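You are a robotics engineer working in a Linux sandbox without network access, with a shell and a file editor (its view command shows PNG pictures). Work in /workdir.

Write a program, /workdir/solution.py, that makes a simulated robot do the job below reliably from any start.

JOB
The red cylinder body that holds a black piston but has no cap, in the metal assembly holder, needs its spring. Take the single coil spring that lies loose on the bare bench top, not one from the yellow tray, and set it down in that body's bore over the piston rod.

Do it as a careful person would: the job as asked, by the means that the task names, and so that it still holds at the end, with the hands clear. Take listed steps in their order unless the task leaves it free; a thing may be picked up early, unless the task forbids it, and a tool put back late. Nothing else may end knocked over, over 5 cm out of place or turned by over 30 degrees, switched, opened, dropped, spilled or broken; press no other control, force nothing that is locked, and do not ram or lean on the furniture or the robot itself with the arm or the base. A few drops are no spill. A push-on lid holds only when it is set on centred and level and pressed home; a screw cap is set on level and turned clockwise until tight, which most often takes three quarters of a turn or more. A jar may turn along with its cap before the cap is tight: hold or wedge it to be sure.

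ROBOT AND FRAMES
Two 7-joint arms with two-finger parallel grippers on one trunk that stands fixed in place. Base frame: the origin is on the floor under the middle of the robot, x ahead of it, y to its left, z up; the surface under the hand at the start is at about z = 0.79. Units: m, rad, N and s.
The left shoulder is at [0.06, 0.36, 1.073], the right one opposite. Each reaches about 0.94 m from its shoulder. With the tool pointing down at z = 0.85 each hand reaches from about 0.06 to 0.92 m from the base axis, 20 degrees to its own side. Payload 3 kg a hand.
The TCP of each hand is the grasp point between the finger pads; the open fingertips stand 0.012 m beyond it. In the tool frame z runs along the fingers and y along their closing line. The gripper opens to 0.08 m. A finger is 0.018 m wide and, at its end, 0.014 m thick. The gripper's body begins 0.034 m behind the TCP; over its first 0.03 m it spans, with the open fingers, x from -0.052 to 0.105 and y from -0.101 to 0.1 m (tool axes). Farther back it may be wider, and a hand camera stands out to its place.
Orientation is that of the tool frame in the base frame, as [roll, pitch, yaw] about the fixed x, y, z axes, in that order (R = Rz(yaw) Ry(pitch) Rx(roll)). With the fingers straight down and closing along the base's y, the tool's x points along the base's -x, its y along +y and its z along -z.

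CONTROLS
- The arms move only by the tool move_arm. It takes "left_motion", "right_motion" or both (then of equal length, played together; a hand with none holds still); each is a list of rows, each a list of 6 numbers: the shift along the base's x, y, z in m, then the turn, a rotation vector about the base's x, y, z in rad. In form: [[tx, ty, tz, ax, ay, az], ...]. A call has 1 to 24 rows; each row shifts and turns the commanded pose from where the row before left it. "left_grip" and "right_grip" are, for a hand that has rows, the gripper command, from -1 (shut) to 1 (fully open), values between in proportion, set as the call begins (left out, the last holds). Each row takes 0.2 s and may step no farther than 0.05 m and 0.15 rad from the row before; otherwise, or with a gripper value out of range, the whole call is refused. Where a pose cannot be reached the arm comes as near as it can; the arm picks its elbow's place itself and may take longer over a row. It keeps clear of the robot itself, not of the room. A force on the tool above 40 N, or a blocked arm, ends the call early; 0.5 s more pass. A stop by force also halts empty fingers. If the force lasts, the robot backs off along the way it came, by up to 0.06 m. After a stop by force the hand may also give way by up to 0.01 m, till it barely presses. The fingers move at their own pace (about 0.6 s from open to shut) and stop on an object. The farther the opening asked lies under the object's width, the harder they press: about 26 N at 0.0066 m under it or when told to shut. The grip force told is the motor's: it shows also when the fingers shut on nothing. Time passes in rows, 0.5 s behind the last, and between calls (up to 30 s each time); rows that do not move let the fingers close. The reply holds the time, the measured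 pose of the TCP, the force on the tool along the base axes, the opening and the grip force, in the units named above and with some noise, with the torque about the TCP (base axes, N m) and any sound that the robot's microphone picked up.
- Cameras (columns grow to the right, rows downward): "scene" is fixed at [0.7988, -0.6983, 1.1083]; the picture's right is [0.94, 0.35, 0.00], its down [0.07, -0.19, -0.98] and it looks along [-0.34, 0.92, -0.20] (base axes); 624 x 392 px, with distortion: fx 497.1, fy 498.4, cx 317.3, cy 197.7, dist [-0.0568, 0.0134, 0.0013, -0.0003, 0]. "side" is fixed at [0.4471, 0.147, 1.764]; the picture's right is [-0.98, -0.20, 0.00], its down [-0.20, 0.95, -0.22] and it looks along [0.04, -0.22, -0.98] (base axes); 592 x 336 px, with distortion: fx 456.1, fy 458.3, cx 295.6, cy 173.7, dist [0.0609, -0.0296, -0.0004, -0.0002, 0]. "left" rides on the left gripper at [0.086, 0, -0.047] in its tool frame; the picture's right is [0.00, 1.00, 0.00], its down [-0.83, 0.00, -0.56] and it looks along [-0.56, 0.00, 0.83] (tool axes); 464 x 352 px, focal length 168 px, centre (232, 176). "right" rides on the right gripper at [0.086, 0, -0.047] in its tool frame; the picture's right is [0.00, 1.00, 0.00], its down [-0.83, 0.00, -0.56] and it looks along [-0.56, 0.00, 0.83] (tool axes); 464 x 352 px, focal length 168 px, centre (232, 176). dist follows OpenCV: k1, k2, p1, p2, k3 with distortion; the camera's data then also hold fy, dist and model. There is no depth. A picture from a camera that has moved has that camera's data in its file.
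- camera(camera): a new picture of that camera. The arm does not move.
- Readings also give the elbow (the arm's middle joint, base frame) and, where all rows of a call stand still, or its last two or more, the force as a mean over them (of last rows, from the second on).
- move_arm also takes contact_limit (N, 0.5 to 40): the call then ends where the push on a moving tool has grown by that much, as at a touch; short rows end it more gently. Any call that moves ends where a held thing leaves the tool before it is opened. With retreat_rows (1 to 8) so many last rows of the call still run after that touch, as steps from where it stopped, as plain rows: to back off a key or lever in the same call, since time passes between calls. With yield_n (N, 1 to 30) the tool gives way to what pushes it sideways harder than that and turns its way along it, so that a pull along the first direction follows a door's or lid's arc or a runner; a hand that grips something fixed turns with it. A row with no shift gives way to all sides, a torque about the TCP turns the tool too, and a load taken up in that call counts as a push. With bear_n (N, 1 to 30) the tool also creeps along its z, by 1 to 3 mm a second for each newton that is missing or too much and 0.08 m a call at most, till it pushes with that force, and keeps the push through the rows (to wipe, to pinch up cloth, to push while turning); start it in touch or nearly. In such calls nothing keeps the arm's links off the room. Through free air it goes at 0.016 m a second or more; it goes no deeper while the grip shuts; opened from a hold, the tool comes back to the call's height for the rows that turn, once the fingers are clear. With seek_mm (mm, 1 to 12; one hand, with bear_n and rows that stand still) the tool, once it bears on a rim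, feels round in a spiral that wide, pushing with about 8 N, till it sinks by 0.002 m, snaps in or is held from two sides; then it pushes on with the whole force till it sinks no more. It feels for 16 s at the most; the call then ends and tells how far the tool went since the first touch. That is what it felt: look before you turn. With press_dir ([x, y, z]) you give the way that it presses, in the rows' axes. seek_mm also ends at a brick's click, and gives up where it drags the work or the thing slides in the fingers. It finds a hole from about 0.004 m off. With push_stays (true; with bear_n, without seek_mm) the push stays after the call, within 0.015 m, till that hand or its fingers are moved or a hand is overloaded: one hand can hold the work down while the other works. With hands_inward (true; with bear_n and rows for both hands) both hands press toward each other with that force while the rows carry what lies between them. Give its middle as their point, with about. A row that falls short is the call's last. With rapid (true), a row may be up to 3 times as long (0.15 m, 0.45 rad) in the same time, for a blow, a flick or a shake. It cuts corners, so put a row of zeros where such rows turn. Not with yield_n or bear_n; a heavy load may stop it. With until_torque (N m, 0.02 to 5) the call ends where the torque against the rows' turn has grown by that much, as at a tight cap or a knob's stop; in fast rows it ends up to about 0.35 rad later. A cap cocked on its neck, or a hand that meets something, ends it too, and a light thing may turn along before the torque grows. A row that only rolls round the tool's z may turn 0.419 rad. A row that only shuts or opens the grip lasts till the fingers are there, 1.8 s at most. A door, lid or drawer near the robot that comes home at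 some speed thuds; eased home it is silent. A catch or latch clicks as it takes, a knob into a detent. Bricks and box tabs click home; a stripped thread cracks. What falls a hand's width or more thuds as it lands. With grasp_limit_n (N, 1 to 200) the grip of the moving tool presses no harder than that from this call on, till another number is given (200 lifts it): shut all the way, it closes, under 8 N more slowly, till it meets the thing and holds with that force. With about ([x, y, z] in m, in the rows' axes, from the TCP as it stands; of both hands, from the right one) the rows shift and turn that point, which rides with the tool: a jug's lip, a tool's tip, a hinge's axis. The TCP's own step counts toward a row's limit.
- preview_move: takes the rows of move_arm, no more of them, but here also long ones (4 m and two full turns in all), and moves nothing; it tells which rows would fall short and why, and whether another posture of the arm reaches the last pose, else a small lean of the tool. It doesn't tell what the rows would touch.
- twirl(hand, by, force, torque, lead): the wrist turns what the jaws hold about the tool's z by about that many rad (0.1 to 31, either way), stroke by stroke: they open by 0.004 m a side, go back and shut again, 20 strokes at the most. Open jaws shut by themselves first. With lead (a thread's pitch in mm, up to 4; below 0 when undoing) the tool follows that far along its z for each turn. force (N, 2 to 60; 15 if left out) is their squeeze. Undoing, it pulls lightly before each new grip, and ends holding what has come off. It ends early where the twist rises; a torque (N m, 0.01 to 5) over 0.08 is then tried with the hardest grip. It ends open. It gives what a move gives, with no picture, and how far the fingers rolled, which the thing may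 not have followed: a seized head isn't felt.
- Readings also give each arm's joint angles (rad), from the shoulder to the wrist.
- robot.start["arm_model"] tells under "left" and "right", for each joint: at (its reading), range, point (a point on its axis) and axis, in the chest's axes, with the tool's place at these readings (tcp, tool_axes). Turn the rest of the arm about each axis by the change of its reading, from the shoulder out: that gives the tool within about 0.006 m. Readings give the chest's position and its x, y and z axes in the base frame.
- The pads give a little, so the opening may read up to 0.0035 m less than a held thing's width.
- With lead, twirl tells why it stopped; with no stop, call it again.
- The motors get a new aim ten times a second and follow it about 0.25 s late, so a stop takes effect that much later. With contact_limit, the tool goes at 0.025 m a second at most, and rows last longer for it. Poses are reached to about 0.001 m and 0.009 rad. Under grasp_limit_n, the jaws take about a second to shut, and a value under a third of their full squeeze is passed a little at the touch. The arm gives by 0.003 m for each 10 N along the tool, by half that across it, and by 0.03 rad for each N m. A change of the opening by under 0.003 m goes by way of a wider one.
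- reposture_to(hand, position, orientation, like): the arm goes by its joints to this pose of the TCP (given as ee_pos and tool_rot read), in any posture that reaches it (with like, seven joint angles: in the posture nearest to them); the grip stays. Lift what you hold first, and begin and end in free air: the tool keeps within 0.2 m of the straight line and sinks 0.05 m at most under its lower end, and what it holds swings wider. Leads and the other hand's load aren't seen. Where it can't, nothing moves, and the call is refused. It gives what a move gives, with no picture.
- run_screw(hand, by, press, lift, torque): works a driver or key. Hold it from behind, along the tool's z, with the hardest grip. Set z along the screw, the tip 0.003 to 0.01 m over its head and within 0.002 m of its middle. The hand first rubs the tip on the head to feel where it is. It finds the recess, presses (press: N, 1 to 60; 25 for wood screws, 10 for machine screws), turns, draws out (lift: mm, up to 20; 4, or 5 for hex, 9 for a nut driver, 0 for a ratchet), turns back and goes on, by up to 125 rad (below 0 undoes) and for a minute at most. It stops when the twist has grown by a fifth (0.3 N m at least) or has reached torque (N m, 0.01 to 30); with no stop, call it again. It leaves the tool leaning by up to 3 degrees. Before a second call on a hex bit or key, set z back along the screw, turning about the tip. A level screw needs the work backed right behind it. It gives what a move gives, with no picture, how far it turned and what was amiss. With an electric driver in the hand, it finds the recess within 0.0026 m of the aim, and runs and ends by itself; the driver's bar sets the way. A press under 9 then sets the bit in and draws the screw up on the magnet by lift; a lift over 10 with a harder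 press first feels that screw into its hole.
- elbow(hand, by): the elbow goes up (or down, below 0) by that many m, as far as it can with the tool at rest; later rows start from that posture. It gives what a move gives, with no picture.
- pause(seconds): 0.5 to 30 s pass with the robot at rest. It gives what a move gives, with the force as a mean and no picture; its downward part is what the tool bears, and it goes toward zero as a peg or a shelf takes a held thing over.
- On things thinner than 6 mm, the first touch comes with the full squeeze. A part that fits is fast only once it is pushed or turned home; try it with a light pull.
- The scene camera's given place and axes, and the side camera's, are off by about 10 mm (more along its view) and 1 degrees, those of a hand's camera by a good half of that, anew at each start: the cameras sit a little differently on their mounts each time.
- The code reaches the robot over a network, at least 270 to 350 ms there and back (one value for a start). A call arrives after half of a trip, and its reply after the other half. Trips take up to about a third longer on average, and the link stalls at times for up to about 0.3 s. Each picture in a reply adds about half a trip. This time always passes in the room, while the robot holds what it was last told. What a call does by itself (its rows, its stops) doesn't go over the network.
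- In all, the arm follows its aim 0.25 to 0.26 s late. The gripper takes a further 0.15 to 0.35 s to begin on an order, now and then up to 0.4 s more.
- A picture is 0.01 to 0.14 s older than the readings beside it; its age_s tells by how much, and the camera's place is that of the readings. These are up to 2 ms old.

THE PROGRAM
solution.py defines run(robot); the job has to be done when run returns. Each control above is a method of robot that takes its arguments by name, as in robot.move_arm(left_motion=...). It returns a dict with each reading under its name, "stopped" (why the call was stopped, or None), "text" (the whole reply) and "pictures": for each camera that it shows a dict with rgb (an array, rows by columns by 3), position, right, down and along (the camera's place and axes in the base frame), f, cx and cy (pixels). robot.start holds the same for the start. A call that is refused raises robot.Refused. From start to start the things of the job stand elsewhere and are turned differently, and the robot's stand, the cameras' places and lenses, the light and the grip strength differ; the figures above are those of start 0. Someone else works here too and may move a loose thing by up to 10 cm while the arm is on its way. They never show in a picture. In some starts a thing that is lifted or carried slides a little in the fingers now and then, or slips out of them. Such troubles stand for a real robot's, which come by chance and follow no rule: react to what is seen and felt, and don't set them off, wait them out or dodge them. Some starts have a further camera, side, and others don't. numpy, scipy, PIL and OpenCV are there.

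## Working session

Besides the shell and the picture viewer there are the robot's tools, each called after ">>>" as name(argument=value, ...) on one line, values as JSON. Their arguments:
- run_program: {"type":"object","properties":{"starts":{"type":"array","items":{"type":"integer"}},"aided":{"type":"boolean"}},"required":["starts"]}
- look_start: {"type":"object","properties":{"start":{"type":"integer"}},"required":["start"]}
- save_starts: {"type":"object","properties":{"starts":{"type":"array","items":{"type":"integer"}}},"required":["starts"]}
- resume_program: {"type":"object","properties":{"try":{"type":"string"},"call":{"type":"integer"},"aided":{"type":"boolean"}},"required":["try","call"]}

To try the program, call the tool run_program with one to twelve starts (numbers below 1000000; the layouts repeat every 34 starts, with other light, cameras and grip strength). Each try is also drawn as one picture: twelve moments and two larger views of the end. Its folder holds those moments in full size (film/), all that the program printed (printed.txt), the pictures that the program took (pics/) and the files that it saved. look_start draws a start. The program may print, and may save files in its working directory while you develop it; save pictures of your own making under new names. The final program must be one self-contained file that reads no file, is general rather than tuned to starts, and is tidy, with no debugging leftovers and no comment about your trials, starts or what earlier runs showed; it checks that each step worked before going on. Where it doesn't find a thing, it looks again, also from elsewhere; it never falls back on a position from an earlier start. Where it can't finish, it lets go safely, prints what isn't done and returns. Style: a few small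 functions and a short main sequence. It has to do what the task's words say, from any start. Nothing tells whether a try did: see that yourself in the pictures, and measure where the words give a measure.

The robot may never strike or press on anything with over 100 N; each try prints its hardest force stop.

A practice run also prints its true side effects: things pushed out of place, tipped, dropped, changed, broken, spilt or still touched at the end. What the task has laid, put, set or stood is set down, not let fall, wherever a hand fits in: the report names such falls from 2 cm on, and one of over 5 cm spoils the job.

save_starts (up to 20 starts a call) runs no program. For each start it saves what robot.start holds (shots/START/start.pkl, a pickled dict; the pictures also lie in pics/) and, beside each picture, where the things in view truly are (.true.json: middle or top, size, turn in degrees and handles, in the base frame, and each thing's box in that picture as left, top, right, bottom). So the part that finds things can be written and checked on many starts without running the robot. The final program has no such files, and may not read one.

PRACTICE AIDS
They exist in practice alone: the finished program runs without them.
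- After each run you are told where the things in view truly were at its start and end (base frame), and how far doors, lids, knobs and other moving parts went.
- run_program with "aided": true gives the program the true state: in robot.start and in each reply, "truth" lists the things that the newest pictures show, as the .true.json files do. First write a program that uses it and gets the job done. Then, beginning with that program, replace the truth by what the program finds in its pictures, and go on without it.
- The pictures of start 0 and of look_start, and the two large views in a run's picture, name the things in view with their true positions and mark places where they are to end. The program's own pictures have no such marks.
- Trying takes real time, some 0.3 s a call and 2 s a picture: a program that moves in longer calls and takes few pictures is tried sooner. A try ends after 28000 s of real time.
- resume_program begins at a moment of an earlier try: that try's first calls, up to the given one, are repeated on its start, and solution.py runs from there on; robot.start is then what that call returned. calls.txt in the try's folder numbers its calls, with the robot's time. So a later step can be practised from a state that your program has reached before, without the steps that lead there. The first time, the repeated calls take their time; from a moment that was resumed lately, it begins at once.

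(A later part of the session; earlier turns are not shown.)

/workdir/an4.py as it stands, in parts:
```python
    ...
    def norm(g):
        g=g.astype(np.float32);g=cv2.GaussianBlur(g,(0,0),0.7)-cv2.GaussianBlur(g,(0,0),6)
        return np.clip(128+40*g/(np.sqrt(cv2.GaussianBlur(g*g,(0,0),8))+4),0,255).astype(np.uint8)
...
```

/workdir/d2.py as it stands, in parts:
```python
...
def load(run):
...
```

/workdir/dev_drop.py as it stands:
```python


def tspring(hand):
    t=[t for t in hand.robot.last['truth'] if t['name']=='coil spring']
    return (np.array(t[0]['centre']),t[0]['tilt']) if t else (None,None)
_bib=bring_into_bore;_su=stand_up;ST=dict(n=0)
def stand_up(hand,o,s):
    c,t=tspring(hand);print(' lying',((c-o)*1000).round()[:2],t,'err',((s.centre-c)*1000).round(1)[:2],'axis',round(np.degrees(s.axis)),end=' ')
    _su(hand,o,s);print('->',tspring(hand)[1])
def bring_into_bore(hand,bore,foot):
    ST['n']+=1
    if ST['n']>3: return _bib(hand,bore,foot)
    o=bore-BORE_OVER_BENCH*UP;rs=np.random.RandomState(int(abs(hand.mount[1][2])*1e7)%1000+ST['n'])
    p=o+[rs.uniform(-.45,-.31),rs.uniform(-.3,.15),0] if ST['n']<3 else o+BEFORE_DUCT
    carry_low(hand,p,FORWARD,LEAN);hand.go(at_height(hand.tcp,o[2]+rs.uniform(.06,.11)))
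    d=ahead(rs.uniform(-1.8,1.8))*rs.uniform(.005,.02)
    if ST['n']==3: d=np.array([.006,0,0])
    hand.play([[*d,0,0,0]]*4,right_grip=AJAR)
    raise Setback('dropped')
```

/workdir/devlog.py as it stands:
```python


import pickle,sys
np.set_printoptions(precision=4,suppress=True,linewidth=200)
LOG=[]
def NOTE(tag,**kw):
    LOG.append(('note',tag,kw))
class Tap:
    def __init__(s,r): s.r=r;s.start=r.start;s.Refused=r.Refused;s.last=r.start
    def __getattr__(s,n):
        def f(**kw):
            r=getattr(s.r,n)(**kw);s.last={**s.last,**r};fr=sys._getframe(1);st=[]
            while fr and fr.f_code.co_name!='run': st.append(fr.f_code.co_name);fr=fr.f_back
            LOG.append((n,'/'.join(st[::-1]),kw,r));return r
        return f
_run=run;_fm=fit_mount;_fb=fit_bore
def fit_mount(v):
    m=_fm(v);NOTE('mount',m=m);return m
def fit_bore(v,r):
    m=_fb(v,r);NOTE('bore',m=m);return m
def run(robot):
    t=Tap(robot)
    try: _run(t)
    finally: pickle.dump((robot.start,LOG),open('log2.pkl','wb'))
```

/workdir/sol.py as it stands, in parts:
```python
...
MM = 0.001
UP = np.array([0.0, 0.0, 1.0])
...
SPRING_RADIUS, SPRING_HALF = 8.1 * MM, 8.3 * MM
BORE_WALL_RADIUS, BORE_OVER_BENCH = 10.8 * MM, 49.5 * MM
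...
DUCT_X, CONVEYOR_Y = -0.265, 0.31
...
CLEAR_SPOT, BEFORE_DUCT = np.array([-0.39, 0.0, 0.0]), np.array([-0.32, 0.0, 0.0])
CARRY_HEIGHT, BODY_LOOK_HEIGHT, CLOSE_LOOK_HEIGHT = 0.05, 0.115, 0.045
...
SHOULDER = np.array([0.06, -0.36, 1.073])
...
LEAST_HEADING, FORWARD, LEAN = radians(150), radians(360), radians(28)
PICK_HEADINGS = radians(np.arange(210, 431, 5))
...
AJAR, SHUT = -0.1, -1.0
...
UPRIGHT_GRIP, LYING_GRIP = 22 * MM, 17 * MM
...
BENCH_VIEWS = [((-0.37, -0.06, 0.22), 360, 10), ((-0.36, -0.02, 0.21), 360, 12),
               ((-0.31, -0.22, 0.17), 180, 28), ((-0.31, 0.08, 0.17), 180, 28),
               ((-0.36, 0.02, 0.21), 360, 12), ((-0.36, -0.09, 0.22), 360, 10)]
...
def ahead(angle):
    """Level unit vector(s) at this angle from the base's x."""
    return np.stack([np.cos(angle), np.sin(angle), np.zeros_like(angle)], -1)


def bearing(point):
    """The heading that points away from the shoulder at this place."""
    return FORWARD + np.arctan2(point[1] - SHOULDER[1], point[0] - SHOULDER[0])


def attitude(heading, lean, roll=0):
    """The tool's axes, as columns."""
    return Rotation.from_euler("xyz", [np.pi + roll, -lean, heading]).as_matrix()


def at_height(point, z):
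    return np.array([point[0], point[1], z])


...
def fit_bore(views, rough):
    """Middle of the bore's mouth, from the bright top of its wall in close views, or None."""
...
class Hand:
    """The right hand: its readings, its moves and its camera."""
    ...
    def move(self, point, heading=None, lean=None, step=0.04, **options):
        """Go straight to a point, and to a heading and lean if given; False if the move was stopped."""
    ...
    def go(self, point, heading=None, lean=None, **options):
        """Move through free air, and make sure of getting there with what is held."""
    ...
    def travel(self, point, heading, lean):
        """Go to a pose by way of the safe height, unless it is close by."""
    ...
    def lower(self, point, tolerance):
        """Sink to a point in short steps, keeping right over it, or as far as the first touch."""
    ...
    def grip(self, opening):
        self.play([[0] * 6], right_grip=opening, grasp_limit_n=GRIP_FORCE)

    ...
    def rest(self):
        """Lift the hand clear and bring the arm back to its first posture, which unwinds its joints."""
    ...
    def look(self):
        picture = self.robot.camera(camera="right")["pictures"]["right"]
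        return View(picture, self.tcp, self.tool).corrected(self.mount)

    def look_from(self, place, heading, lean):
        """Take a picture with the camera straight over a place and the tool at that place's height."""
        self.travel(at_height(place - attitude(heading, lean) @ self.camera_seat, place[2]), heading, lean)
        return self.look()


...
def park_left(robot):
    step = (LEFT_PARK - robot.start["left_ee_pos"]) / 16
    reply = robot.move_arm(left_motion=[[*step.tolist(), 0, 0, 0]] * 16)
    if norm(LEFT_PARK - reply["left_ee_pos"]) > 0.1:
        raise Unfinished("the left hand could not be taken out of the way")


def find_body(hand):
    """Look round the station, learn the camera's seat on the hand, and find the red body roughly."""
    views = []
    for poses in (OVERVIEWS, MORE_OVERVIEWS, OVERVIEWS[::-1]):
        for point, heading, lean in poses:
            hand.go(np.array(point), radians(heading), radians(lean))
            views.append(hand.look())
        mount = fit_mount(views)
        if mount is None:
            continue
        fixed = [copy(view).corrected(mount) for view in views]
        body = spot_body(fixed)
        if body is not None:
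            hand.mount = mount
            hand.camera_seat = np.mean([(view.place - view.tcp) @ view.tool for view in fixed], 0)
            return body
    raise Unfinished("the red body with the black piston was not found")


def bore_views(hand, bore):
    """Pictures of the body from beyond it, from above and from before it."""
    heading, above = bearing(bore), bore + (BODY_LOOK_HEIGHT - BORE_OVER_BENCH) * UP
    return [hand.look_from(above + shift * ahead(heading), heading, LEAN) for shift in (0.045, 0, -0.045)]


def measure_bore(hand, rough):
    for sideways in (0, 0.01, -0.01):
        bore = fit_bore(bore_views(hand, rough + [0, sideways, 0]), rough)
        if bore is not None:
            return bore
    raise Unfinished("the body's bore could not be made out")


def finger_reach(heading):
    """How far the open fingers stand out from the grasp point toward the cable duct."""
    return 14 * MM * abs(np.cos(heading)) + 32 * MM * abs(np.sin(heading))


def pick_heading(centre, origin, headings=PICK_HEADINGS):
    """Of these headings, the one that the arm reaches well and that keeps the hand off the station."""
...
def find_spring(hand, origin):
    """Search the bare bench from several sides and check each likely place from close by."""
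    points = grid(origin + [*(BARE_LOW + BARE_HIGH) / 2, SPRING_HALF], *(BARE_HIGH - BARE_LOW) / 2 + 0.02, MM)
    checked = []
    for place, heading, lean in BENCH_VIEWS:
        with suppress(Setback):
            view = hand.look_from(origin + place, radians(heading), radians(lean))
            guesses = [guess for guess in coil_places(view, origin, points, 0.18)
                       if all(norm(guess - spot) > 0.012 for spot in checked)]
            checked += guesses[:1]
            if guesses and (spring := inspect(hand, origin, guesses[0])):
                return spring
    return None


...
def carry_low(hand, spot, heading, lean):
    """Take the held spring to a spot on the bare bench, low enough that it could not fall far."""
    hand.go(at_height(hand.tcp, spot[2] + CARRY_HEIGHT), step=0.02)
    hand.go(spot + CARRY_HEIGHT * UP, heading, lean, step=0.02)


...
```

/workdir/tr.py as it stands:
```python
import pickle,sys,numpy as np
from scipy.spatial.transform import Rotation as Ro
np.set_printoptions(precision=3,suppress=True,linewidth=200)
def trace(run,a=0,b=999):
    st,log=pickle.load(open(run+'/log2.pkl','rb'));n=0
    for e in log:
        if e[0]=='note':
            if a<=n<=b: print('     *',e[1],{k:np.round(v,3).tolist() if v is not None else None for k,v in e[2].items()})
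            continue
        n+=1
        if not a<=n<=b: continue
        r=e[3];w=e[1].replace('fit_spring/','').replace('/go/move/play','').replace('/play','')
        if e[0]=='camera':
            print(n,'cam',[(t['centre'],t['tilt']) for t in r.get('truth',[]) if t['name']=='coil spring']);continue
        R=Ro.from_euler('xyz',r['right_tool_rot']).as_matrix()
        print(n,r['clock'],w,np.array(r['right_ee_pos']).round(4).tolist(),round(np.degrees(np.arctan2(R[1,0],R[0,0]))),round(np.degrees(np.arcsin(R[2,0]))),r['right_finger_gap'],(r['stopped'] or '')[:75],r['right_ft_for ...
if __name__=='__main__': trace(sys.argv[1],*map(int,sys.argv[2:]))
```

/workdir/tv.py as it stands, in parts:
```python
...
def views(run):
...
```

```bash
cd /workdir; python - <<'E'
s=open('sol.py').read()
def rep(a,b):
    global s
    assert s.count(a)==1,a
    s=s.replace(a,b)
rep('''            hand.go(np.array(point), radians(heading), radians(lean))
            views.append(hand.look())
''','''            hand.move(np.array(point), radians(heading), radians(lean))
            views.append(hand.look())
''')
rep('''        bore = fit_bore(bore_views(hand, rough + [0, sideways, 0]), rough)
        if bore is not None:
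            return bore
''','''        with suppress(Setback):
            bore = fit_bore(bore_views(hand, rough + [0, sideways, 0]), rough)
            if bore is not None:
                return bore
        hand.rest()
''')
open('sol.py','w').write(s)
E
cat sol.py dev_drop.py devlog.py > solution.py; python -c "import ast;ast.parse(open('solution.py').read())"
```

```text
(no output)
```

>>> run_program(starts=[37,45,59,41,53,61], aided=true)

```text
start 37: the program ran to its end; ended at 231 s after 136 calls; force stops 0; side effects: none; picture: runs/021_start37/film.png
truly, at the start (base frame, m): coil spring middle [0.304, -0.266, 0.798], turned -96.0 degrees; holder body bore top [0.772, -0.045, 0.82], turned -90.0 degrees; wide-bore cylinder body middle [0.631, 0.318, 0.972], turned 10.0 degrees; workpiece pallet middle [0.684, 0.35, 0.947], turned -90.0 degrees; cap feed button middle [0.54, -0.545, 0.84], slid to -0.0 (shut 0.0, open 0.004); belt switch middle [0.603, -0.545, 0.849], turned to 0.0 degrees (shut -50.0, open 50.0); spring feed button middle [0.54, -0.597, 0.84], slid to -0.0 (shut 0.0, open 0.004); air valve middle [0.603, -0.609, 0.849], turned to 90.0 degrees (shut 0.0, open 90.0); wide-bore cylinder body middle [0.772, -0.045, 0.829], turned -75.0 degrees; wide piston middle [0.773, -0.045, 0.831], turned -90.0 degrees; test button middle [0.54, -0.649, 0.84], slid to -0.0 (shut 0.0, open 0.004); workpiece pallet middle [0.858, 0.35, 0.947], turned -90.0 degrees; fallen cylinder cap middle [0.666, -0.112, 0.795], turned -70.0 degrees; main switch middle [0.603, -0.673, 0.849], turned to 90.0 degrees (shut 0.0, open 90.0); reset button middle [0.54, -0.701, 0.84], slid to -0.0 (shut 0.0, open 0.004); right clamp knob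 middle [0.87, 0.192, 0.805], turned to 0.0 degrees (shut 0.0, open 90.0)
truly, at the end (base frame, m): coil spring middle [0.774, -0.045, 0.832], turned 35.0 degrees; holder body bore top [0.772, -0.045, 0.82], turned -90.0 degrees; cap feed button middle [0.54, -0.545, 0.84], slid to -0.0 (shut 0.0, open 0.004); belt switch middle [0.603, -0.545, 0.849], turned to 0.0 degrees (shut -50.0, open 50.0); spring feed button middle [0.54, -0.597, 0.84], slid to -0.0 (shut 0.0, open 0.004); air valve middle [0.603, -0.609, 0.849], turned to 90.0 degrees (shut 0.0, open 90.0); wide-bore cylinder body middle [0.631, 0.318, 0.972], turned 10.0 degrees; test button middle [0.54, -0.649, 0.84], slid to -0.0 (shut 0.0, open 0.004); fallen cylinder cap middle [0.666, -0.112, 0.795], turned -70.0 degrees; main switch middle [0.603, -0.673, 0.849], turned to 90.0 degrees (shut 0.0, open 90.0); workpiece pallet middle [0.684, 0.35, 0.947], turned -90.0 degrees; reset button middle [0.54, -0.701, 0.84], slid to -0.0 (shut 0.0, open 0.004)
truly, parts that move: cap feed button slides from 0 (shut) to 4 (open) mm: -0 at the start, -0 to -0 on the way, -0 at the end; belt switch turns from -50 (shut) to 50 (open) degrees: 0 at the start, 0 to 0 on the way, 0 at the end; spring feed button slides from 0 (shut) to 4 (open) mm: -0 at the start, -0 to -0 on the way, -0 at the end; air valve turns from 0 (shut) to 90 (open) degrees: 90 at the start, 90 to 90 on the way, 90 at the end; test button slides from 0 (shut) to 4 (open) mm: -0 at the start, -0 to -0 on the way, -0 at the end; main switch turns from 0 (shut) to 90 (open) degrees: 90 at the start, 90 to 90 on the way, 90 at the end; reset button slides from 0 (shut) to 4 (open) mm: -0 at the start, -0 to -0 on the way, -0 at the end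; right clamp knob turns from 0 (shut) to 90 (open) degrees: 0 at the start, 0 to 0 on the way, 0 at the end
Starting over: dropped
Starting over: dropped
Starting over: dropped
Done: the spring sits in the bore, over the piston rod.

start 45: the program ran to its end; ended at 288 s after 181 calls; force stops 0; side effects: none; picture: runs/021_start45/film.png
truly, at the start (base frame, m): coil spring middle [0.468, -0.14, 0.798], turned -33.0 degrees; holder body bore top [0.772, -0.045, 0.82], turned -90.0 degrees; wide-bore cylinder body middle [0.631, 0.318, 0.972], turned 10.0 degrees; workpiece pallet middle [0.684, 0.35, 0.947], turned -90.0 degrees; workpiece pallet middle [0.858, 0.35, 0.947], turned -90.0 degrees; cap feed button middle [0.54, -0.545, 0.84], slid to -0.0 (shut 0.0, open 0.004); right clamp knob middle [0.87, 0.192, 0.805], turned to 0.0 degrees (shut 0.0, open 90.0); left clamp knob middle [0.863, 0.243, 0.805], turned to 0.0 degrees (shut 0.0, open 90.0); belt switch middle [0.603, -0.545, 0.849], turned to 0.0 degrees (shut -50.0, open 50.0); wide-bore cylinder body middle [0.772, -0.045, 0.829], turned -75.0 degrees; wide piston middle [0.773, -0.045, 0.831], turned -90.0 degrees; spring feed button middle [0.54, -0.597, 0.84], slid to -0.0 (shut 0.0, open 0.004); air valve middle [0.603, -0.609, 0.849], turned to 90.0 degrees (shut 0.0, open 90.0); fallen cylinder cap middle [0.666, -0.112, 0.795], turned -70.0 degrees; test button middle [0.54, -0.649, 0.84], slid to -0.0 (shut 0.0, open 0.004); spring shuttle middle [0.805, -0.264, 0.81], slid to 0.0 (shut 0.0, open 0.069)
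truly, at the end (base frame, m): coil spring middle [0.773, -0.044, 0.832], turned -129.0 degrees; holder body bore top [0.772, -0.045, 0.82], turned -90.0 degrees; cap feed button middle [0.54, -0.545, 0.84], slid to -0.0 (shut 0.0, open 0.004); belt switch middle [0.603, -0.545, 0.849], turned to 0.0 degrees (shut -50.0, open 50.0); spring feed button middle [0.54, -0.597, 0.84], slid to -0.0 (shut 0.0, open 0.004); air valve middle [0.603, -0.609, 0.849], turned to 90.0 degrees (shut 0.0, open 90.0); wide-bore cylinder body middle [0.631, 0.318, 0.972], turned 10.0 degrees; fallen cylinder cap middle [0.666, -0.112, 0.795], turned -70.0 degrees; test button middle [0.54, -0.649, 0.84], slid to -0.0 (shut 0.0, open 0.004); spring shuttle middle [0.805, -0.264, 0.81], slid to 0.0 (shut 0.0, open 0.069); main switch middle [0.603, -0.673, 0.849], turned to 90.0 degrees (shut 0.0, open 90.0); workpiece pallet middle [0.684, 0.35, 0.947], turned -90.0 degrees
truly, parts that move: cap feed button slides from 0 (shut) to 4 (open) mm: -0 at the start, -0 to -0 on the way, -0 at the end; right clamp knob turns from 0 (shut) to 90 (open) degrees: 0 at the start, 0 to 0 on the way, 0 at the end; left clamp knob turns from 0 (shut) to 90 (open) degrees: 0 at the start, 0 to 0 on the way, 0 at the end; belt switch turns from -50 (shut) to 50 (open) degrees: 0 at the start, 0 to 0 on the way, 0 at the end; spring feed button slides from 0 (shut) to 4 (open) mm: -0 at the start, -0 to -0 on the way, -0 at the end; air valve turns from 0 (shut) to 90 (open) degrees: 90 at the start, 90 to 90 on the way, 90 at the end; test button slides from 0 (shut) to 4 (open) mm: -0 at the start, -0 to -0 on the way, -0 at the end; spring shuttle slides from 0 (shut) to 69 (open) mm: 0 at the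 start, 0 to 0 on the way, 0 at the end
Starting over: dropped
Starting over: dropped
 lying [-364.   49.] 90 err [0.5 3.7] axis 45 -> 90
 lying [-390.    4.] 90 err [-0.4  0.3] axis 87 -> 180
Starting over: dropped
Done: the spring sits in the bore, over the piston rod.

start 59: the program ran to its end; ended at 335 s after 204 calls; force stops 0; side effects: none; picture: runs/021_start59/film.png
truly, at the start (base frame, m): coil spring middle [0.559, -0.329, 0.798], turned -112.0 degrees; holder body bore top [0.872, -0.045, 0.82], turned -90.0 degrees; wide-bore cylinder body middle [0.731, 0.318, 0.972], turned 10.0 degrees; cap feed button middle [0.64, -0.545, 0.84], slid to -0.0 (shut 0.0, open 0.004); fallen cylinder cap middle [0.766, -0.112, 0.795], turned -70.0 degrees; workpiece pallet middle [0.785, 0.35, 0.947], turned -90.0 degrees; spring feed button middle [0.64, -0.597, 0.84], slid to -0.0 (shut 0.0, open 0.004); belt switch middle [0.703, -0.545, 0.849], turned to 0.0 degrees (shut -50.0, open 50.0); wide-bore cylinder body middle [0.872, -0.045, 0.829], turned -75.0 degrees; wide piston middle [0.872, -0.045, 0.831], turned -90.0 degrees
truly, at the end (base frame, m): coil spring middle [0.873, -0.044, 0.832], turned 138.0 degrees; holder body bore top [0.873, -0.045, 0.82], turned -90.0 degrees; cap feed button middle [0.64, -0.545, 0.84], slid to -0.0 (shut 0.0, open 0.004); spring feed button middle [0.64, -0.597, 0.84], slid to -0.0 (shut 0.0, open 0.004); belt switch middle [0.703, -0.545, 0.849], turned to 0.0 degrees (shut -50.0, open 50.0)
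truly, parts that move: cap feed button slides from 0 (shut) to 4 (open) mm: -0 at the start, -0 to -0 on the way, -0 at the end; spring feed button slides from 0 (shut) to 4 (open) mm: -0 at the start, -0 to -0 on the way, -0 at the end; belt switch turns from -50 (shut) to 50 (open) degrees: 0 at the start, 0 to 0 on the way, 0 at the end; spring shuttle slides from 0 (shut) to 69 (open) mm: 0 at the start, 0 to 0 on the way, 0 at the end; right clamp knob turns from 0 (shut) to 90 (open) degrees: 0 at the start, 0 to 0 on the way, 0 at the end; left clamp knob turns from 0 (shut) to 90 (open) degrees: 0 at the start, 0 to 0 on the way, 0 at the end; cap pusher slides from 0 (shut) to 70 (open) mm: 0 at the start, 0 to 0 on the way, 0 at the end; air valve turns from 0 (shut) to 90 (open) degrees: 90 at the start, 90 to 90 on the way, 90 at the end
Starting over: dropped
Starting over: dropped
Starting over: dropped
Starting over: the spring left the fingers
 lying [-454.  -23.] 90 err [-0.8  1.8] axis 81 -> 90
 lying [-391.    0.] 90 err [0.5 0.6] axis 88 -> 0
Done: the spring sits in the bore, over the piston rod.

start 41: the program ran to its end; ended at 152 s after 81 calls; force stops 1, the hardest at 42 N; side effects: none; picture: runs/021_start41/film.png
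truly, at the start (base frame, m): coil spring middle [0.389, -0.038, 0.798], turned 72.0 degrees; holder body bore top [0.822, -0.095, 0.82], turned -90.0 degrees; wide-bore cylinder body middle [0.681, 0.268, 0.972], turned 10.0 degrees; workpiece pallet middle [0.734, 0.3, 0.947], turned -90.0 degrees; cap feed button middle [0.59, -0.595, 0.84], slid to -0.0 (shut 0.0, open 0.004); belt switch middle [0.653, -0.595, 0.849], turned to 0.0 degrees (shut -50.0, open 50.0); workpiece pallet middle [0.908, 0.3, 0.947], turned -90.0 degrees; spring feed button middle [0.59, -0.647, 0.84], slid to -0.0 (shut 0.0, open 0.004); air valve middle [0.653, -0.659, 0.849], turned to 90.0 degrees (shut 0.0, open 90.0); fallen cylinder cap middle [0.716, -0.162, 0.795], turned -70.0 degrees; test button middle [0.59, -0.699, 0.84], slid to -0.0 (shut 0.0, open 0.004); spring shuttle middle [0.855, -0.314, 0.81], slid to 0.0 (shut 0.0, open 0.069); left clamp knob middle [0.913, 0.193, 0.805], turned to 0.0 degrees (shut 0.0, open 90.0); main switch middle [0.653, -0.723, 0.849], turned to 90.0 degrees (shut 0.0, open 90.0); right clamp knob middle [0.92, 0.142, 0.805], turned to 0.0 degrees (shut 0.0, open 90.0); wide-bore cylinder body middle [0.822, -0.095, 0.829], turned -75.0 degrees
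truly, at the end (base frame, m): coil spring middle [0.497, -0.402, 0.799], turned 52.0 degrees; holder body bore top [0.822, -0.095, 0.82], turned -90.0 degrees; cap feed button middle [0.59, -0.595, 0.84], slid to -0.0 (shut 0.0, open 0.004); belt switch middle [0.653, -0.595, 0.849], turned to 0.0 degrees (shut -50.0, open 50.0); spring feed button middle [0.59, -0.647, 0.84], slid to -0.0 (shut 0.0, open 0.004); air valve middle [0.653, -0.659, 0.849], turned to 90.0 degrees (shut 0.0, open 90.0); fallen cylinder cap middle [0.716, -0.162, 0.795], turned -70.0 degrees; test button middle [0.59, -0.699, 0.84], slid to -0.0 (shut 0.0, open 0.004); spring shuttle middle [0.855, -0.314, 0.81], slid to 0.0 (shut 0.0, open 0.069); main switch middle [0.653, -0.723, 0.849], turned to 90.0 degrees (shut 0.0, open 90.0); reset button middle [0.59, -0.751, 0.84], slid to -0.0 (shut 0.0, open 0.004)
truly, parts that move: cap feed button slides from 0 (shut) to 4 (open) mm: -0 at the start, -0 to -0 on the way, -0 at the end; belt switch turns from -50 (shut) to 50 (open) degrees: 0 at the start, 0 to 0 on the way, 0 at the end; spring feed button slides from 0 (shut) to 4 (open) mm: -0 at the start, -0 to -0 on the way, -0 at the end; air valve turns from 0 (shut) to 90 (open) degrees: 90 at the start, 90 to 90 on the way, 90 at the end; test button slides from 0 (shut) to 4 (open) mm: -0 at the start, -0 to -0 on the way, -0 at the end; spring shuttle slides from 0 (shut) to 69 (open) mm: 0 at the start, 0 to 0 on the way, 0 at the end; left clamp knob turns from 0 (shut) to 90 (open) degrees: 0 at the start, 0 to 0 on the way, 0 at the end; main switch turns from 0 (shut) to 90 (open) degrees: 90 at the start, 90 to 90 on the way, 90 at the end
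Starting over: dropped
Not done: the spring is not set in the bore; the spring is neither on the bare bench nor in the bore

start 53: the program ran to its end; ended at 250 s after 147 calls; force stops 0; side effects: none; picture: runs/021_start53/film.png
truly, at the start (base frame, m): coil spring middle [0.434, -0.055, 0.798], turned -9.0 degrees; holder body bore top [0.772, -0.045, 0.82], turned -90.0 degrees; wide-bore cylinder body middle [0.631, 0.318, 0.972], turned 10.0 degrees; workpiece pallet middle [0.685, 0.35, 0.947], turned -90.0 degrees; fallen cylinder cap middle [0.666, -0.112, 0.795], turned -70.0 degrees; wide-bore cylinder body middle [0.772, -0.045, 0.829], turned -75.0 degrees; wide piston middle [0.772, -0.045, 0.831], turned -90.0 degrees; spring shuttle middle [0.805, -0.264, 0.81], slid to 0.0 (shut 0.0, open 0.069); cap feed button middle [0.54, -0.545, 0.84], slid to -0.0 (shut 0.0, open 0.004); belt switch middle [0.603, -0.545, 0.849], turned to 0.0 degrees (shut -50.0, open 50.0); workpiece pallet middle [0.858, 0.35, 0.947], turned -90.0 degrees; right clamp knob middle [0.87, 0.192, 0.805], turned to 0.0 degrees (shut 0.0, open 90.0); left clamp knob middle [0.863, 0.243, 0.805], turned to 0.0 degrees (shut 0.0, open 90.0); spring feed button middle [0.54, -0.597, 0.84], slid to -0.0 (shut 0.0, open 0.004)
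truly, at the end (base frame, m): coil spring middle [0.772, -0.045, 0.832], turned 101.0 degrees; holder body bore top [0.772, -0.045, 0.82], turned -90.0 degrees; fallen cylinder cap middle [0.666, -0.112, 0.795], turned -70.0 degrees; spring shuttle middle [0.805, -0.264, 0.81], slid to 0.0 (shut 0.0, open 0.069); cap feed button middle [0.54, -0.545, 0.84], slid to -0.0 (shut 0.0, open 0.004); belt switch middle [0.603, -0.545, 0.849], turned to 0.0 degrees (shut -50.0, open 50.0); wide-bore cylinder body middle [0.772, -0.045, 0.829], turned -75.0 degrees; wide piston middle [0.772, -0.045, 0.831], turned -90.0 degrees; wide-bore cylinder body middle [0.631, 0.318, 0.972], turned 10.0 degrees; spring feed button middle [0.54, -0.597, 0.84], slid to -0.0 (shut 0.0, open 0.004); workpiece pallet middle [0.685, 0.35, 0.947], turned -90.0 degrees
truly, parts that move: spring shuttle slides from 0 (shut) to 69 (open) mm: 0 at the start, 0 to 0 on the way, 0 at the end; cap feed button slides from 0 (shut) to 4 (open) mm: -0 at the start, -0 to -0 on the way, -0 at the end; belt switch turns from -50 (shut) to 50 (open) degrees: 0 at the start, 0 to 0 on the way, 0 at the end; right clamp knob turns from 0 (shut) to 90 (open) degrees: 0 at the start, 0 to 0 on the way, 0 at the end; left clamp knob turns from 0 (shut) to 90 (open) degrees: 0 at the start, 0 to 0 on the way, 0 at the end; spring feed button slides from 0 (shut) to 4 (open) mm: -0 at the start, -0 to -0 on the way, -0 at the end; cap pusher slides from 0 (shut) to 70 (open) mm: 0 at the start, 0 to 0 on the way, 0 at the end; air valve turns from 0 (shut) to 90 (open) degrees: 90 at the start, 90 to 90 on the way, 90 at the end
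Starting over: dropped
Starting over: dropped
Starting over: dropped
Starting over: the spring left the fingers
Done: the spring sits in the bore, over the piston rod.

start 61: the program ran to its end; ended at 243 s after 148 calls; force stops 0; side effects: none; picture: runs/021_start61/film.png
truly, at the start (base frame, m): coil spring middle [0.426, 0.159, 0.798], turned 116.0 degrees; holder body bore top [0.772, -0.045, 0.82], turned -90.0 degrees; wide-bore cylinder body middle [0.631, 0.318, 0.972], turned 10.0 degrees; workpiece pallet middle [0.685, 0.35, 0.947], turned -90.0 degrees; fallen cylinder cap middle [0.666, -0.112, 0.795], turned -70.0 degrees; workpiece pallet middle [0.858, 0.35, 0.947], turned -90.0 degrees; wide-bore cylinder body middle [0.772, -0.045, 0.829], turned -75.0 degrees; wide piston middle [0.772, -0.045, 0.831], turned -90.0 degrees; spring shuttle middle [0.805, -0.264, 0.81], slid to 0.0 (shut 0.0, open 0.069); left clamp knob middle [0.863, 0.243, 0.805], turned to 0.0 degrees (shut 0.0, open 90.0); right clamp knob middle [0.87, 0.192, 0.805], turned to 0.0 degrees (shut 0.0, open 90.0); cylinder cap middle [0.973, -0.303, 0.914], turned -154.0 degrees; cylinder cap middle [0.973, -0.303, 0.904], turned 169.0 degrees; cylinder cap middle [0.973, -0.303, 0.894], turned 132.0 degrees; cylinder cap middle [0.973, -0.303, 0.884], turned 95.0 degrees
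truly, at the end (base frame, m): coil spring middle [0.772, -0.045, 0.832], turned 67.0 degrees; holder body bore top [0.773, -0.044, 0.82], turned -90.0 degrees; fallen cylinder cap middle [0.666, -0.112, 0.795], turned -70.0 degrees; wide-bore cylinder body middle [0.773, -0.044, 0.829], turned -75.0 degrees; wide piston middle [0.773, -0.044, 0.831], turned -90.0 degrees; spring shuttle middle [0.805, -0.264, 0.81], slid to 0.0 (shut 0.0, open 0.069); wide-bore cylinder body middle [0.631, 0.318, 0.972], turned 10.0 degrees; cylinder cap middle [0.973, -0.303, 0.914], turned -154.0 degrees; cylinder cap middle [0.973, -0.303, 0.904], turned 169.0 degrees; cylinder cap middle [0.973, -0.303, 0.894], turned 132.0 degrees; workpiece pallet middle [0.685, 0.35, 0.947], turned -90.0 degrees
truly, parts that move: spring shuttle slides from 0 (shut) to 69 (open) mm: 0 at the start, 0 to 0 on the way, 0 at the end; left clamp knob turns from 0 (shut) to 90 (open) degrees: 0 at the start, 0 to 0 on the way, 0 at the end; right clamp knob turns from 0 (shut) to 90 (open) degrees: 0 at the start, 0 to 0 on the way, 0 at the end; cap pusher slides from 0 (shut) to 70 (open) mm: 0 at the start, 0 to 0 on the way, 0 at the end
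Starting over: dropped
Starting over: dropped
Starting over: dropped
Done: the spring sits in the bore, over the piston rod.
```

```bash
cd /workdir; python tr.py runs/021_start41 24 90 | cut -c1-230
```

```text
24 41.4 find_spring/look_from/travel [0.7211, -0.1273, 0.9419] 19 28 0.0366  
25 44.1 find_spring/look_from/travel [0.3728, -0.1556, 1.0094] 0 10 0.0366  
26 cam [([0.389, -0.038, 0.798], 0)]
     * places {'at': [[0.391, -0.043, 0.799], [0.549, -0.187, 0.799]], 'score': [0.514, 0.205]}
27 46.6 find_spring/inspect/look_from/travel [0.3333, -0.0424, 0.9399] 0 28 0.0366  
28 48.1 find_spring/inspect/look_from/travel [0.3301, -0.0421, 0.8377] 0 28 0.0366  
29 cam [([0.389, -0.038, 0.798], 0)]
     * places {'at': [[0.387, -0.038, 0.799]], 'score': [0.569]}
     * read {'ring': [0.389, -0.038, 0.799], 'blob': [0.387, -0.038, 0.799], 'filled': 0.20399999618530273, 'stripes': 0.04699999839067459}
30 49.9 find_spring/inspect/look_from/travel [0.3289, -0.0378, 0.8351] 0 28 0.0366  
31 cam [([0.389, -0.038, 0.798], 0)]
     * places {'at': [[0.389, -0.04, 0.799]], 'score': [0.552]}
     * read {'ring': [0.39, -0.038, 0.799], 'blob': [0.389, -0.04, 0.799], 'filled': 0.210999995470047, 'stripes': 0.05700000002980232}
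32 51.9 pick_up/grasp/travel [0.3906, -0.0391, 0.8504] 0 28 0.0366  
33 53.6 pick_up/grasp/lower [0.3895, -0.0377, 0.8303] 0 28 0.0366  
34 54.9 pick_up/grasp/lower [0.3892, -0.0378, 0.8216] 0 28 0.0366  
35 56.2 pick_up/grasp/lower [0.3903, -0.0382, 0.8161] 0 28 0.0366  
36 57.5 pick_up/grasp/lower [0.3885, -0.0367, 0.8118] 0 28 0.0366  
37 58.8 pick_up/grasp/lower [0.3888, -0.0381, 0.8128] 0 28 0.0366  
38 60.8 pick_up/grasp/grip [0.3888, -0.0377, 0.8131] 0 28 0.0163  
39 62.1 bring_into_bore/carry_low [0.3888, -0.0388, 0.8413] 0 28 0.0163  
40 66.6 bring_into_bore/carry_low [0.437, -0.3539, 0.8406] 0 28 0.0163  
41 67.8 bring_into_bore [0.4363, -0.3539, 0.8573] 0 28 0.0163  
42 69.4 bring_into_bore [0.4798, -0.3938, 0.8562] 0 28 0.0366  
43 72.1 free_hand/rest/move [0.4823, -0.3936, 0.9395] 0 28 0.0366  
44 74.3 free_hand/rest/move [0.5229, -0.232, 1.0451] 0 29 0.0366  
45 79.2 free_hand/rest [0.5595, -0.3803, 1.086] 180 0 0.0366  
46 80.3 free_hand/grip [0.5596, -0.3804, 1.0858] 180 0 0.0366  
47 86.0 find_spring/look_from/travel [0.3984, -0.1874, 1.0207] -25 8 0.0366  
48 87.7 find_spring/look_from/travel [0.3726, -0.1547, 1.0093] 0 10 0.0366  
49 cam [([0.497, -0.402, 0.799], 90)]
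     * places {'at': [[0.496, -0.4, 0.799], [0.548, -0.185, 0.799]], 'score': [0.567, 0.189]}
50 93.9 find_spring/inspect/look_from/travel [0.545, -0.3651, 0.9423] -145 28 0.0366  
51 95.4 find_spring/inspect/look_from/travel [0.5448, -0.365, 0.8408] -145 28 0.036  
52 cam [([0.497, -0.402, 0.799], 90)]
     * places {'at': [[0.497, -0.399, 0.799]], 'score': [0.594]}
     * read {'ring': [0.5, -0.397, 0.799], 'blob': [0.497, -0.399, 0.799], 'filled': 1.0169999599456787, 'stripes': 0.2329999953508377}
53 97.3 find_spring/inspect/look_from/travel [0.5457, -0.3646, 0.8407] -146 28 0.0379 stopped in row 1 (right hand): the force on the tool passed its limit at 42 [-2.7, 0.9, 6.2]
54 98.8 find_spring/look_from/travel [0.5442, -0.3677, 0.9388] -145 28 0.0347  
55 104.3 find_spring/look_from/travel [0.3851, -0.1113, 1.0008] 0 12 0.0347  
56 cam [([0.497, -0.402, 0.799], 90)]
     * places {'at': [[0.496, -0.402, 0.799], [0.549, -0.185, 0.799]], 'score': [0.584, 0.212]}
57 106.9 find_spring/inspect/look_from/travel [0.4885, -0.1845, 0.9386] 0 28 0.0347  
58 108.4 find_spring/inspect/look_from/travel [0.4921, -0.1839, 0.8384] 0 28 0.0347  
59 cam [([0.497, -0.402, 0.799], 90)]
     * places {'at': [], 'score': []}
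60 110.5 find_spring/look_from/travel [0.4907, -0.183, 0.9393] 0 28 0.0347  
61 116.2 find_spring/look_from/travel [0.5609, -0.2978, 0.9604] -154 28 0.0347  
62 118.0 find_spring/look_from/travel [0.5725, -0.3157, 0.9632] 180 28 0.0347  
63 cam [([0.497, -0.402, 0.799], 90)]
     * places {'at': [[0.495, -0.404, 0.799]], 'score': [0.572]}
64 121.3 find_spring/look_from/travel [0.5729, -0.0179, 0.9592] -180 28 0.0347  
65 cam [([0.497, -0.402, 0.799], 90)]
     * places {'at': [[0.548, -0.181, 0.799]], 'score': [0.185]}
66 127.7 find_spring/look_from/travel [0.4075, -0.0652, 0.9958] -25 14 0.0347  
67 129.3 find_spring/look_from/travel [0.3817, -0.0723, 1.0017] 0 12 0.0347  
68 cam [([0.497, -0.402, 0.799], 90)]
     * places {'at': [[0.55, -0.183, 0.799]], 'score': [0.203]}
69 131.7 find_spring/look_from/travel [0.3797, -0.183, 1.014] 0 10 0.0347  
70 cam [([0.497, -0.402, 0.799], 90)]
     * places {'at': [[0.495, -0.402, 0.799], [0.549, -0.189, 0.799]], 'score': [0.595, 0.202]}
71 135.7 check_seated/bore_views/look_from/travel [0.8089, -0.1022, 0.936] 19 28 0.0347  
72 136.9 check_seated/bore_views/look_from/travel [0.8076, -0.0958, 0.9056] 19 28 0.0347  
73 cam [([0.497, -0.402, 0.799], 90)]
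74 138.9 check_seated/bore_views/look_from/travel [0.7665, -0.1131, 0.9056] 19 28 0.0347  
75 cam [([0.497, -0.402, 0.799], 90)]
76 140.9 check_seated/bore_views/look_from/travel [0.7229, -0.1283, 0.9057] 19 28 0.0347  
77 cam [([0.497, -0.402, 0.799], 90)]
     * seated {'inside': [-0.03700000047683716, -0.0, -0.028999999165534973], 'on_top': [-0.010999999940395355, 0.003000000026077032, 0.024000000208616257]}
78 142.5 free_hand/rest/move [0.7244, -0.1302, 0.9399] 19 28 0.0347  
79 144.6 free_hand/rest/move [0.5509, -0.1519, 1.1032] 19 28 0.0347  
80 149.8 free_hand/rest [0.5598, -0.3806, 1.086] -180 0 0.0347  
81 151.6 free_hand/grip [0.5597, -0.3807, 1.086] -180 0 0.0359  
```

```bash
cd /workdir; python - <<'E'
import pickle,numpy as np,cv2
st,log=pickle.load(open('runs/021_start41/log2.pkl','rb'));L=[e for e in log if e[0]!='note']
ims=[cv2.resize(np.asarray(L[i][3]['pictures']['right']['rgb'])[...,::-1],None,fx=1.6,fy=1.6,interpolation=cv2.INTER_CUBIC) for i in (48,51)]
cv2.imwrite('v/s41.png',np.hstack(ims))
print(L[52][3]['stopped']);print(L[50][3]['right_ft_force'],L[50][3]['right_wrist_torque'],L[52][3]['right_wrist_torque'])
E
```

```text
stopped in row 1 (right hand): the force on the tool passed its limit at 42 N (the readings are from after the stop); the commanded pose is now the measured one
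[-10.3, -0.4, 25.6] [-0.41, -0.2, -0.13] [-0.12, -0.07, 0.0]
```

View /workdir/v/s41.png

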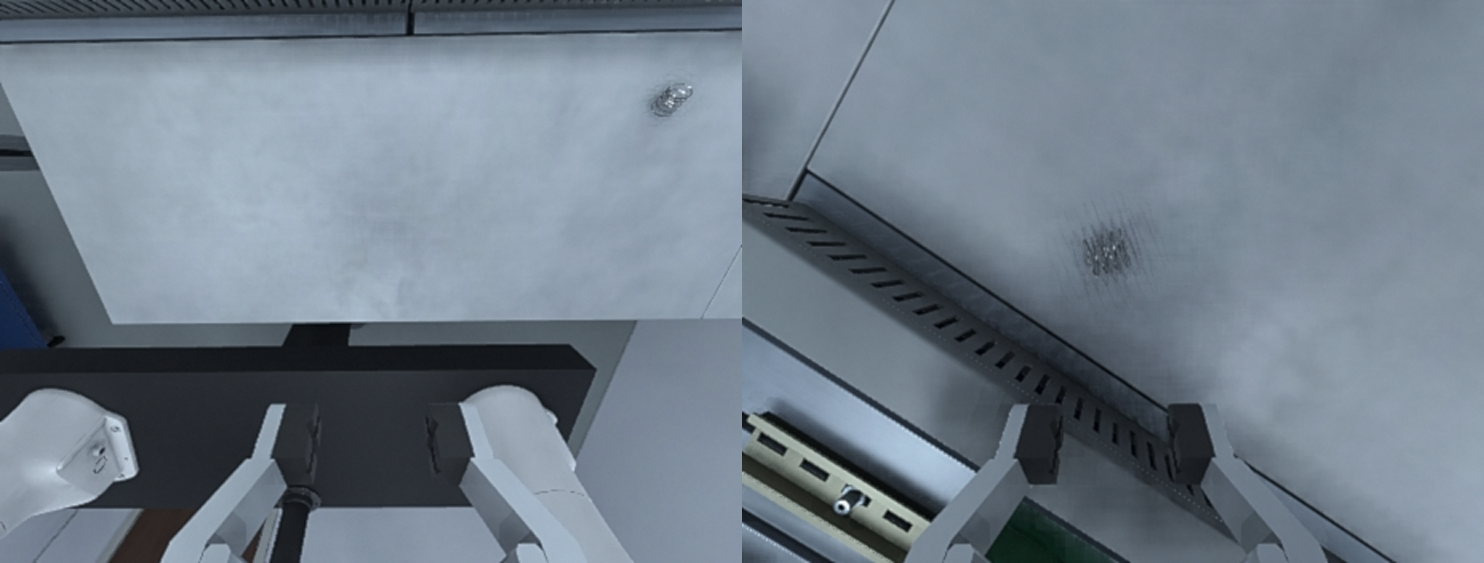

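```bash
cd /workdir; cat > t21.py <<'E'
import numpy as np,sys
from sol import *
def new(centre, origin, headings=PICK_HEADINGS):
    x, y = (centre - origin)[:2]
    cos, sin = np.cos(headings), np.sin(headings)
    wrist = centre - 0.175 * ahead(headings)
    heel = 0.1 * abs(sin) - np.minimum(0.03 * cos, 0.08 * cos)
    faults = [0.33 - norm((wrist - SHOULDER)[:, :2], axis=1), 0.2 - wrist[:, 0], 0.1 * (headings - bearing(centre)),
              2*(x + heel - DUCT_X), 3 * (x + finger_reach(headings) - DUCT_X), y + 0.1 * abs(cos) - CONVEYOR_Y]
    return headings[(np.maximum(faults, 0).sum(0) + 0.003 * abs(headings - FORWARD)).argmin()]
for name,f in (('old',pick_heading),('new',new)):
  for bx,by in ((.7725,-.045),(.8225,-.095),(.8725,-.045)):
    o=np.array([bx,by,.79]);print(name,bx,by,'  cols dy',list(range(-400,241,80)))
    for dx in (-.52,-.47,-.42,-.38,-.35,-.32,-.30,-.28):
        row=[]
        for dy in np.arange(-.4,.241,.08):
            c=o+[dx,dy,0];h=f(c,o);w=c-.175*ahead(h)
            look=dx-.06*np.cos(h)+finger_reach(h)-DUCT_X
            body=dx+.1*abs(np.sin(h))-min(.033*np.cos(h),.062*np.cos(h))-DUCT_X
            r=min(norm((w-SHOULDER)[:2])-.33,w[0]-.2)
            row.append('%3d%s%s%s'%(round(np.degrees(h)),'L' if look>-.004 else ' ','B' if body>0.003 else ' ','%3d'%(r*1000) if r<-.015 else '   '))
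        print('%4d'%(dx*1000),' '.join(row))
E
python t21.py
```

```text
old 0.7725 -0.045   cols dy [-400, -320, -240, -160, -80, 0, 80, 160, 240]
-520 215      230      260      285      285      285      285      285      285     
-470 240      255      275      305      305      305      305      305      305     
-420 260      270      290      310      330      330      330      330      310     
-380 270      285      300      320      340      360      360      360      310     
-350 235 B    235 B    305      325      345      360      360      360      310     
-320 210LB    210LB    210LB    330      355      360      360      360      325     
-300 210LB    210LB    210LB    340      360      360      360      360      340     
-280 360  -58 360  -72 360  -61 355  -20 360      360      360      360      360     
old 0.8225 -0.095   cols dy [-400, -320, -240, -160, -80, 0, 80, 160, 240]
-520 240      245      260      285      305      305      305      305      305     
-470 255      265      275      295      320      330      330      330      310     
-420 270      280      290      310      330      350      360      360      310     
-380 285      290      300      320      335      360      360      360      310     
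-350 235 B    300      310      325      345      360      360      360      310     
-320 210LB    210LB    210LB    335      355      360      360      360      325     
-300 210LB    210LB    330      340      360      360      360      360      340     
-280 355      355  -19 360  -21 360      360      360      360      360      360     
old 0.8725 -0.045   cols dy [-400, -320, -240, -160, -80, 0, 80, 160, 240]
-520 260      270      290      310      330      330      330      330      310     
-470 275      285      300      320      340      360      360      360      310     
-420 290      300      315      330      355      360      360      360      310     
-380 305      315      325      345      360      360      360      360      310     
-350 315      325      335      355      360      360      360      360      310     
-320 335      340      355      360      360      360      360      360      325     
-300 350      355      360      360      360      360      360      360      340     
-280 355      360      360      360      360      360      360      360      360     
new 0.7725 -0.045   cols dy [-400, -320, -240, -160, -80, 0, 80, 160, 240]
-520 215      230      260      285      285      285      285      285      285     
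-470 240      255      275      305      305      305      305      305      305     
-420 260      270      290      310      330      330      330      330      310     
-380 270      285      300      320      340      360      360      360      310     
-350 285 B    290      305      325      345      360      360      360      310     
-320 295 B    310  -21 315      330      355      360      360      360      315     
-300 325  -60 320 B-31 325      335      360      360      360      360      325     
-280 360  -58 360  -72 335  -18 345      360      360      360      360      360     
new 0.8225 -0.095   cols dy [-400, -320, -240, -160, -80, 0, 80, 160, 240]
-520 240      245      260      285      305      305      305      305      305     
-470 255      265      275      295      320      330      330      330      310     
-420 270      280      290      310      330      350      360      360      310     
-380 285      290      300      320      335      360      360      360      310     
-350 295      300      310      325      345      360      360      360      310     
-320 310      315      320      335      355      360      360      360      315     
-300 325      325      330      340      360      360      360      360      325     
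-280 355      355  -19 360  -21 360      360      360      360      360      360     
new 0.8725 -0.045   cols dy [-400, -320, -240, -160, -80, 0, 80, 160, 240]
-520 260      270      290      310      330      330      330      330      310     
-470 275      285      300      320      340      360      360      360      310     
-420 290      300      315      330      355      360      360      360      310     
-380 305      315      325      345      360      360      360      360      310     
-350 315      325      335      355      360      360      360      360      310     
-320 335      340      355      360      360      360      360      360      315     
-300 350      355      360      360      360      360      360      360      325     
-280 355      360      360      360      360      360      360      360      360     
```

```bash
cd /workdir; python - <<'E'
s=open('sol.py').read()
def rep(a,b):
    global s
    assert s.count(a)==1,a
    s=s.replace(a,b)
rep('''    wrist = centre - 0.175 * ahead(headings)
    faults = [0.33 - norm((wrist - SHOULDER)[:, :2], axis=1), 0.2 - wrist[:, 0], 0.1 * (headings - bearing(centre)),
              x + 0.1 * abs(np.sin(headings)) - DUCT_X, 3 * (x + finger_reach(headings) - DUCT_X),
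              y + 0.1 * abs(np.cos(headings)) - CONVEYOR_Y]
''','''    cos, sin = np.cos(headings), np.sin(headings)
    wrist = centre - 0.175 * ahead(headings)
    heel_reach = 0.1 * abs(sin) - np.minimum(0.03 * cos, 0.08 * cos)
    faults = [0.33 - norm((wrist - SHOULDER)[:, :2], axis=1), 0.2 - wrist[:, 0], 0.1 * (headings - bearing(centre)),
              2 * (x + heel_reach - DUCT_X), 3 * (x + finger_reach(headings) - DUCT_X), y + 0.1 * abs(cos) - CONVEYOR_Y]
''')
open('sol.py','w').write(s)
E
cat > dev_cells.py <<'E'


def NOTE(*a,**k): pass
def run(robot):
    hand=Hand(robot);park_left(robot);hand.grip(AJAR)
    bore=measure_bore(hand,find_body(hand));o=bore-BORE_OVER_BENCH*UP
    for dx,dy in [(-.35,-.39),(-.32,-.39),(-.32,-.32),(-.30,-.39),(-.30,-.32),(-.28,-.39),(-.28,-.32),(-.28,-.24),(-.28,-.16),(-.30,.235),(-.32,.235),(-.52,-.39),(-.52,.23)]:
        c=o+[dx,dy,SPRING_HALF];h=pick_heading(c,o);msg=[]
        try:
            hand.rest();p,a,l=BENCH_VIEWS[0];hand.look_from(o+p,radians(a),radians(l))
            msg.append('look');hand.travel(at_height(c-attitude(h,LEAN)@hand.camera_seat,o[2]+CLOSE_LOOK_HEIGHT),h,LEAN)
            msg.append('%.1f %.1f'%((hand.tcp[2]-o[2]-CLOSE_LOOK_HEIGHT)*1000,np.degrees(hand.lean-LEAN)))
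            shy=np.clip(c[0]+finger_reach(h)+2*MM-o[0]-DUCT_X,0,7*MM);p=at_height(c-[shy,0,0],o[2]+UPRIGHT_GRIP)
            msg.append('over');hand.travel(p+.038*UP,h,LEAN);hand.lower(p,1.2*MM)
            msg.append(str(((hand.tcp-p)*1000).round(1))+' %.1f'%np.degrees(hand.lean-LEAN))
            msg.append('carry');H=bearing(bore);carry_low(hand,o+BEFORE_DUCT,H,LEAN)
            hand.go(at_height(hand.tcp,bore[2]+.062));hand.go(bore+.042*UP,H,LEAN);msg.append('ok')
        except Setback as e: msg.append('FAIL '+str(hand.tcp.round(3)))
        print(dx,dy,round(np.degrees(h)),*msg)
    hand.rest()
E
cat sol.py dev_cells.py > solution.py
```

```text
(no output)
```

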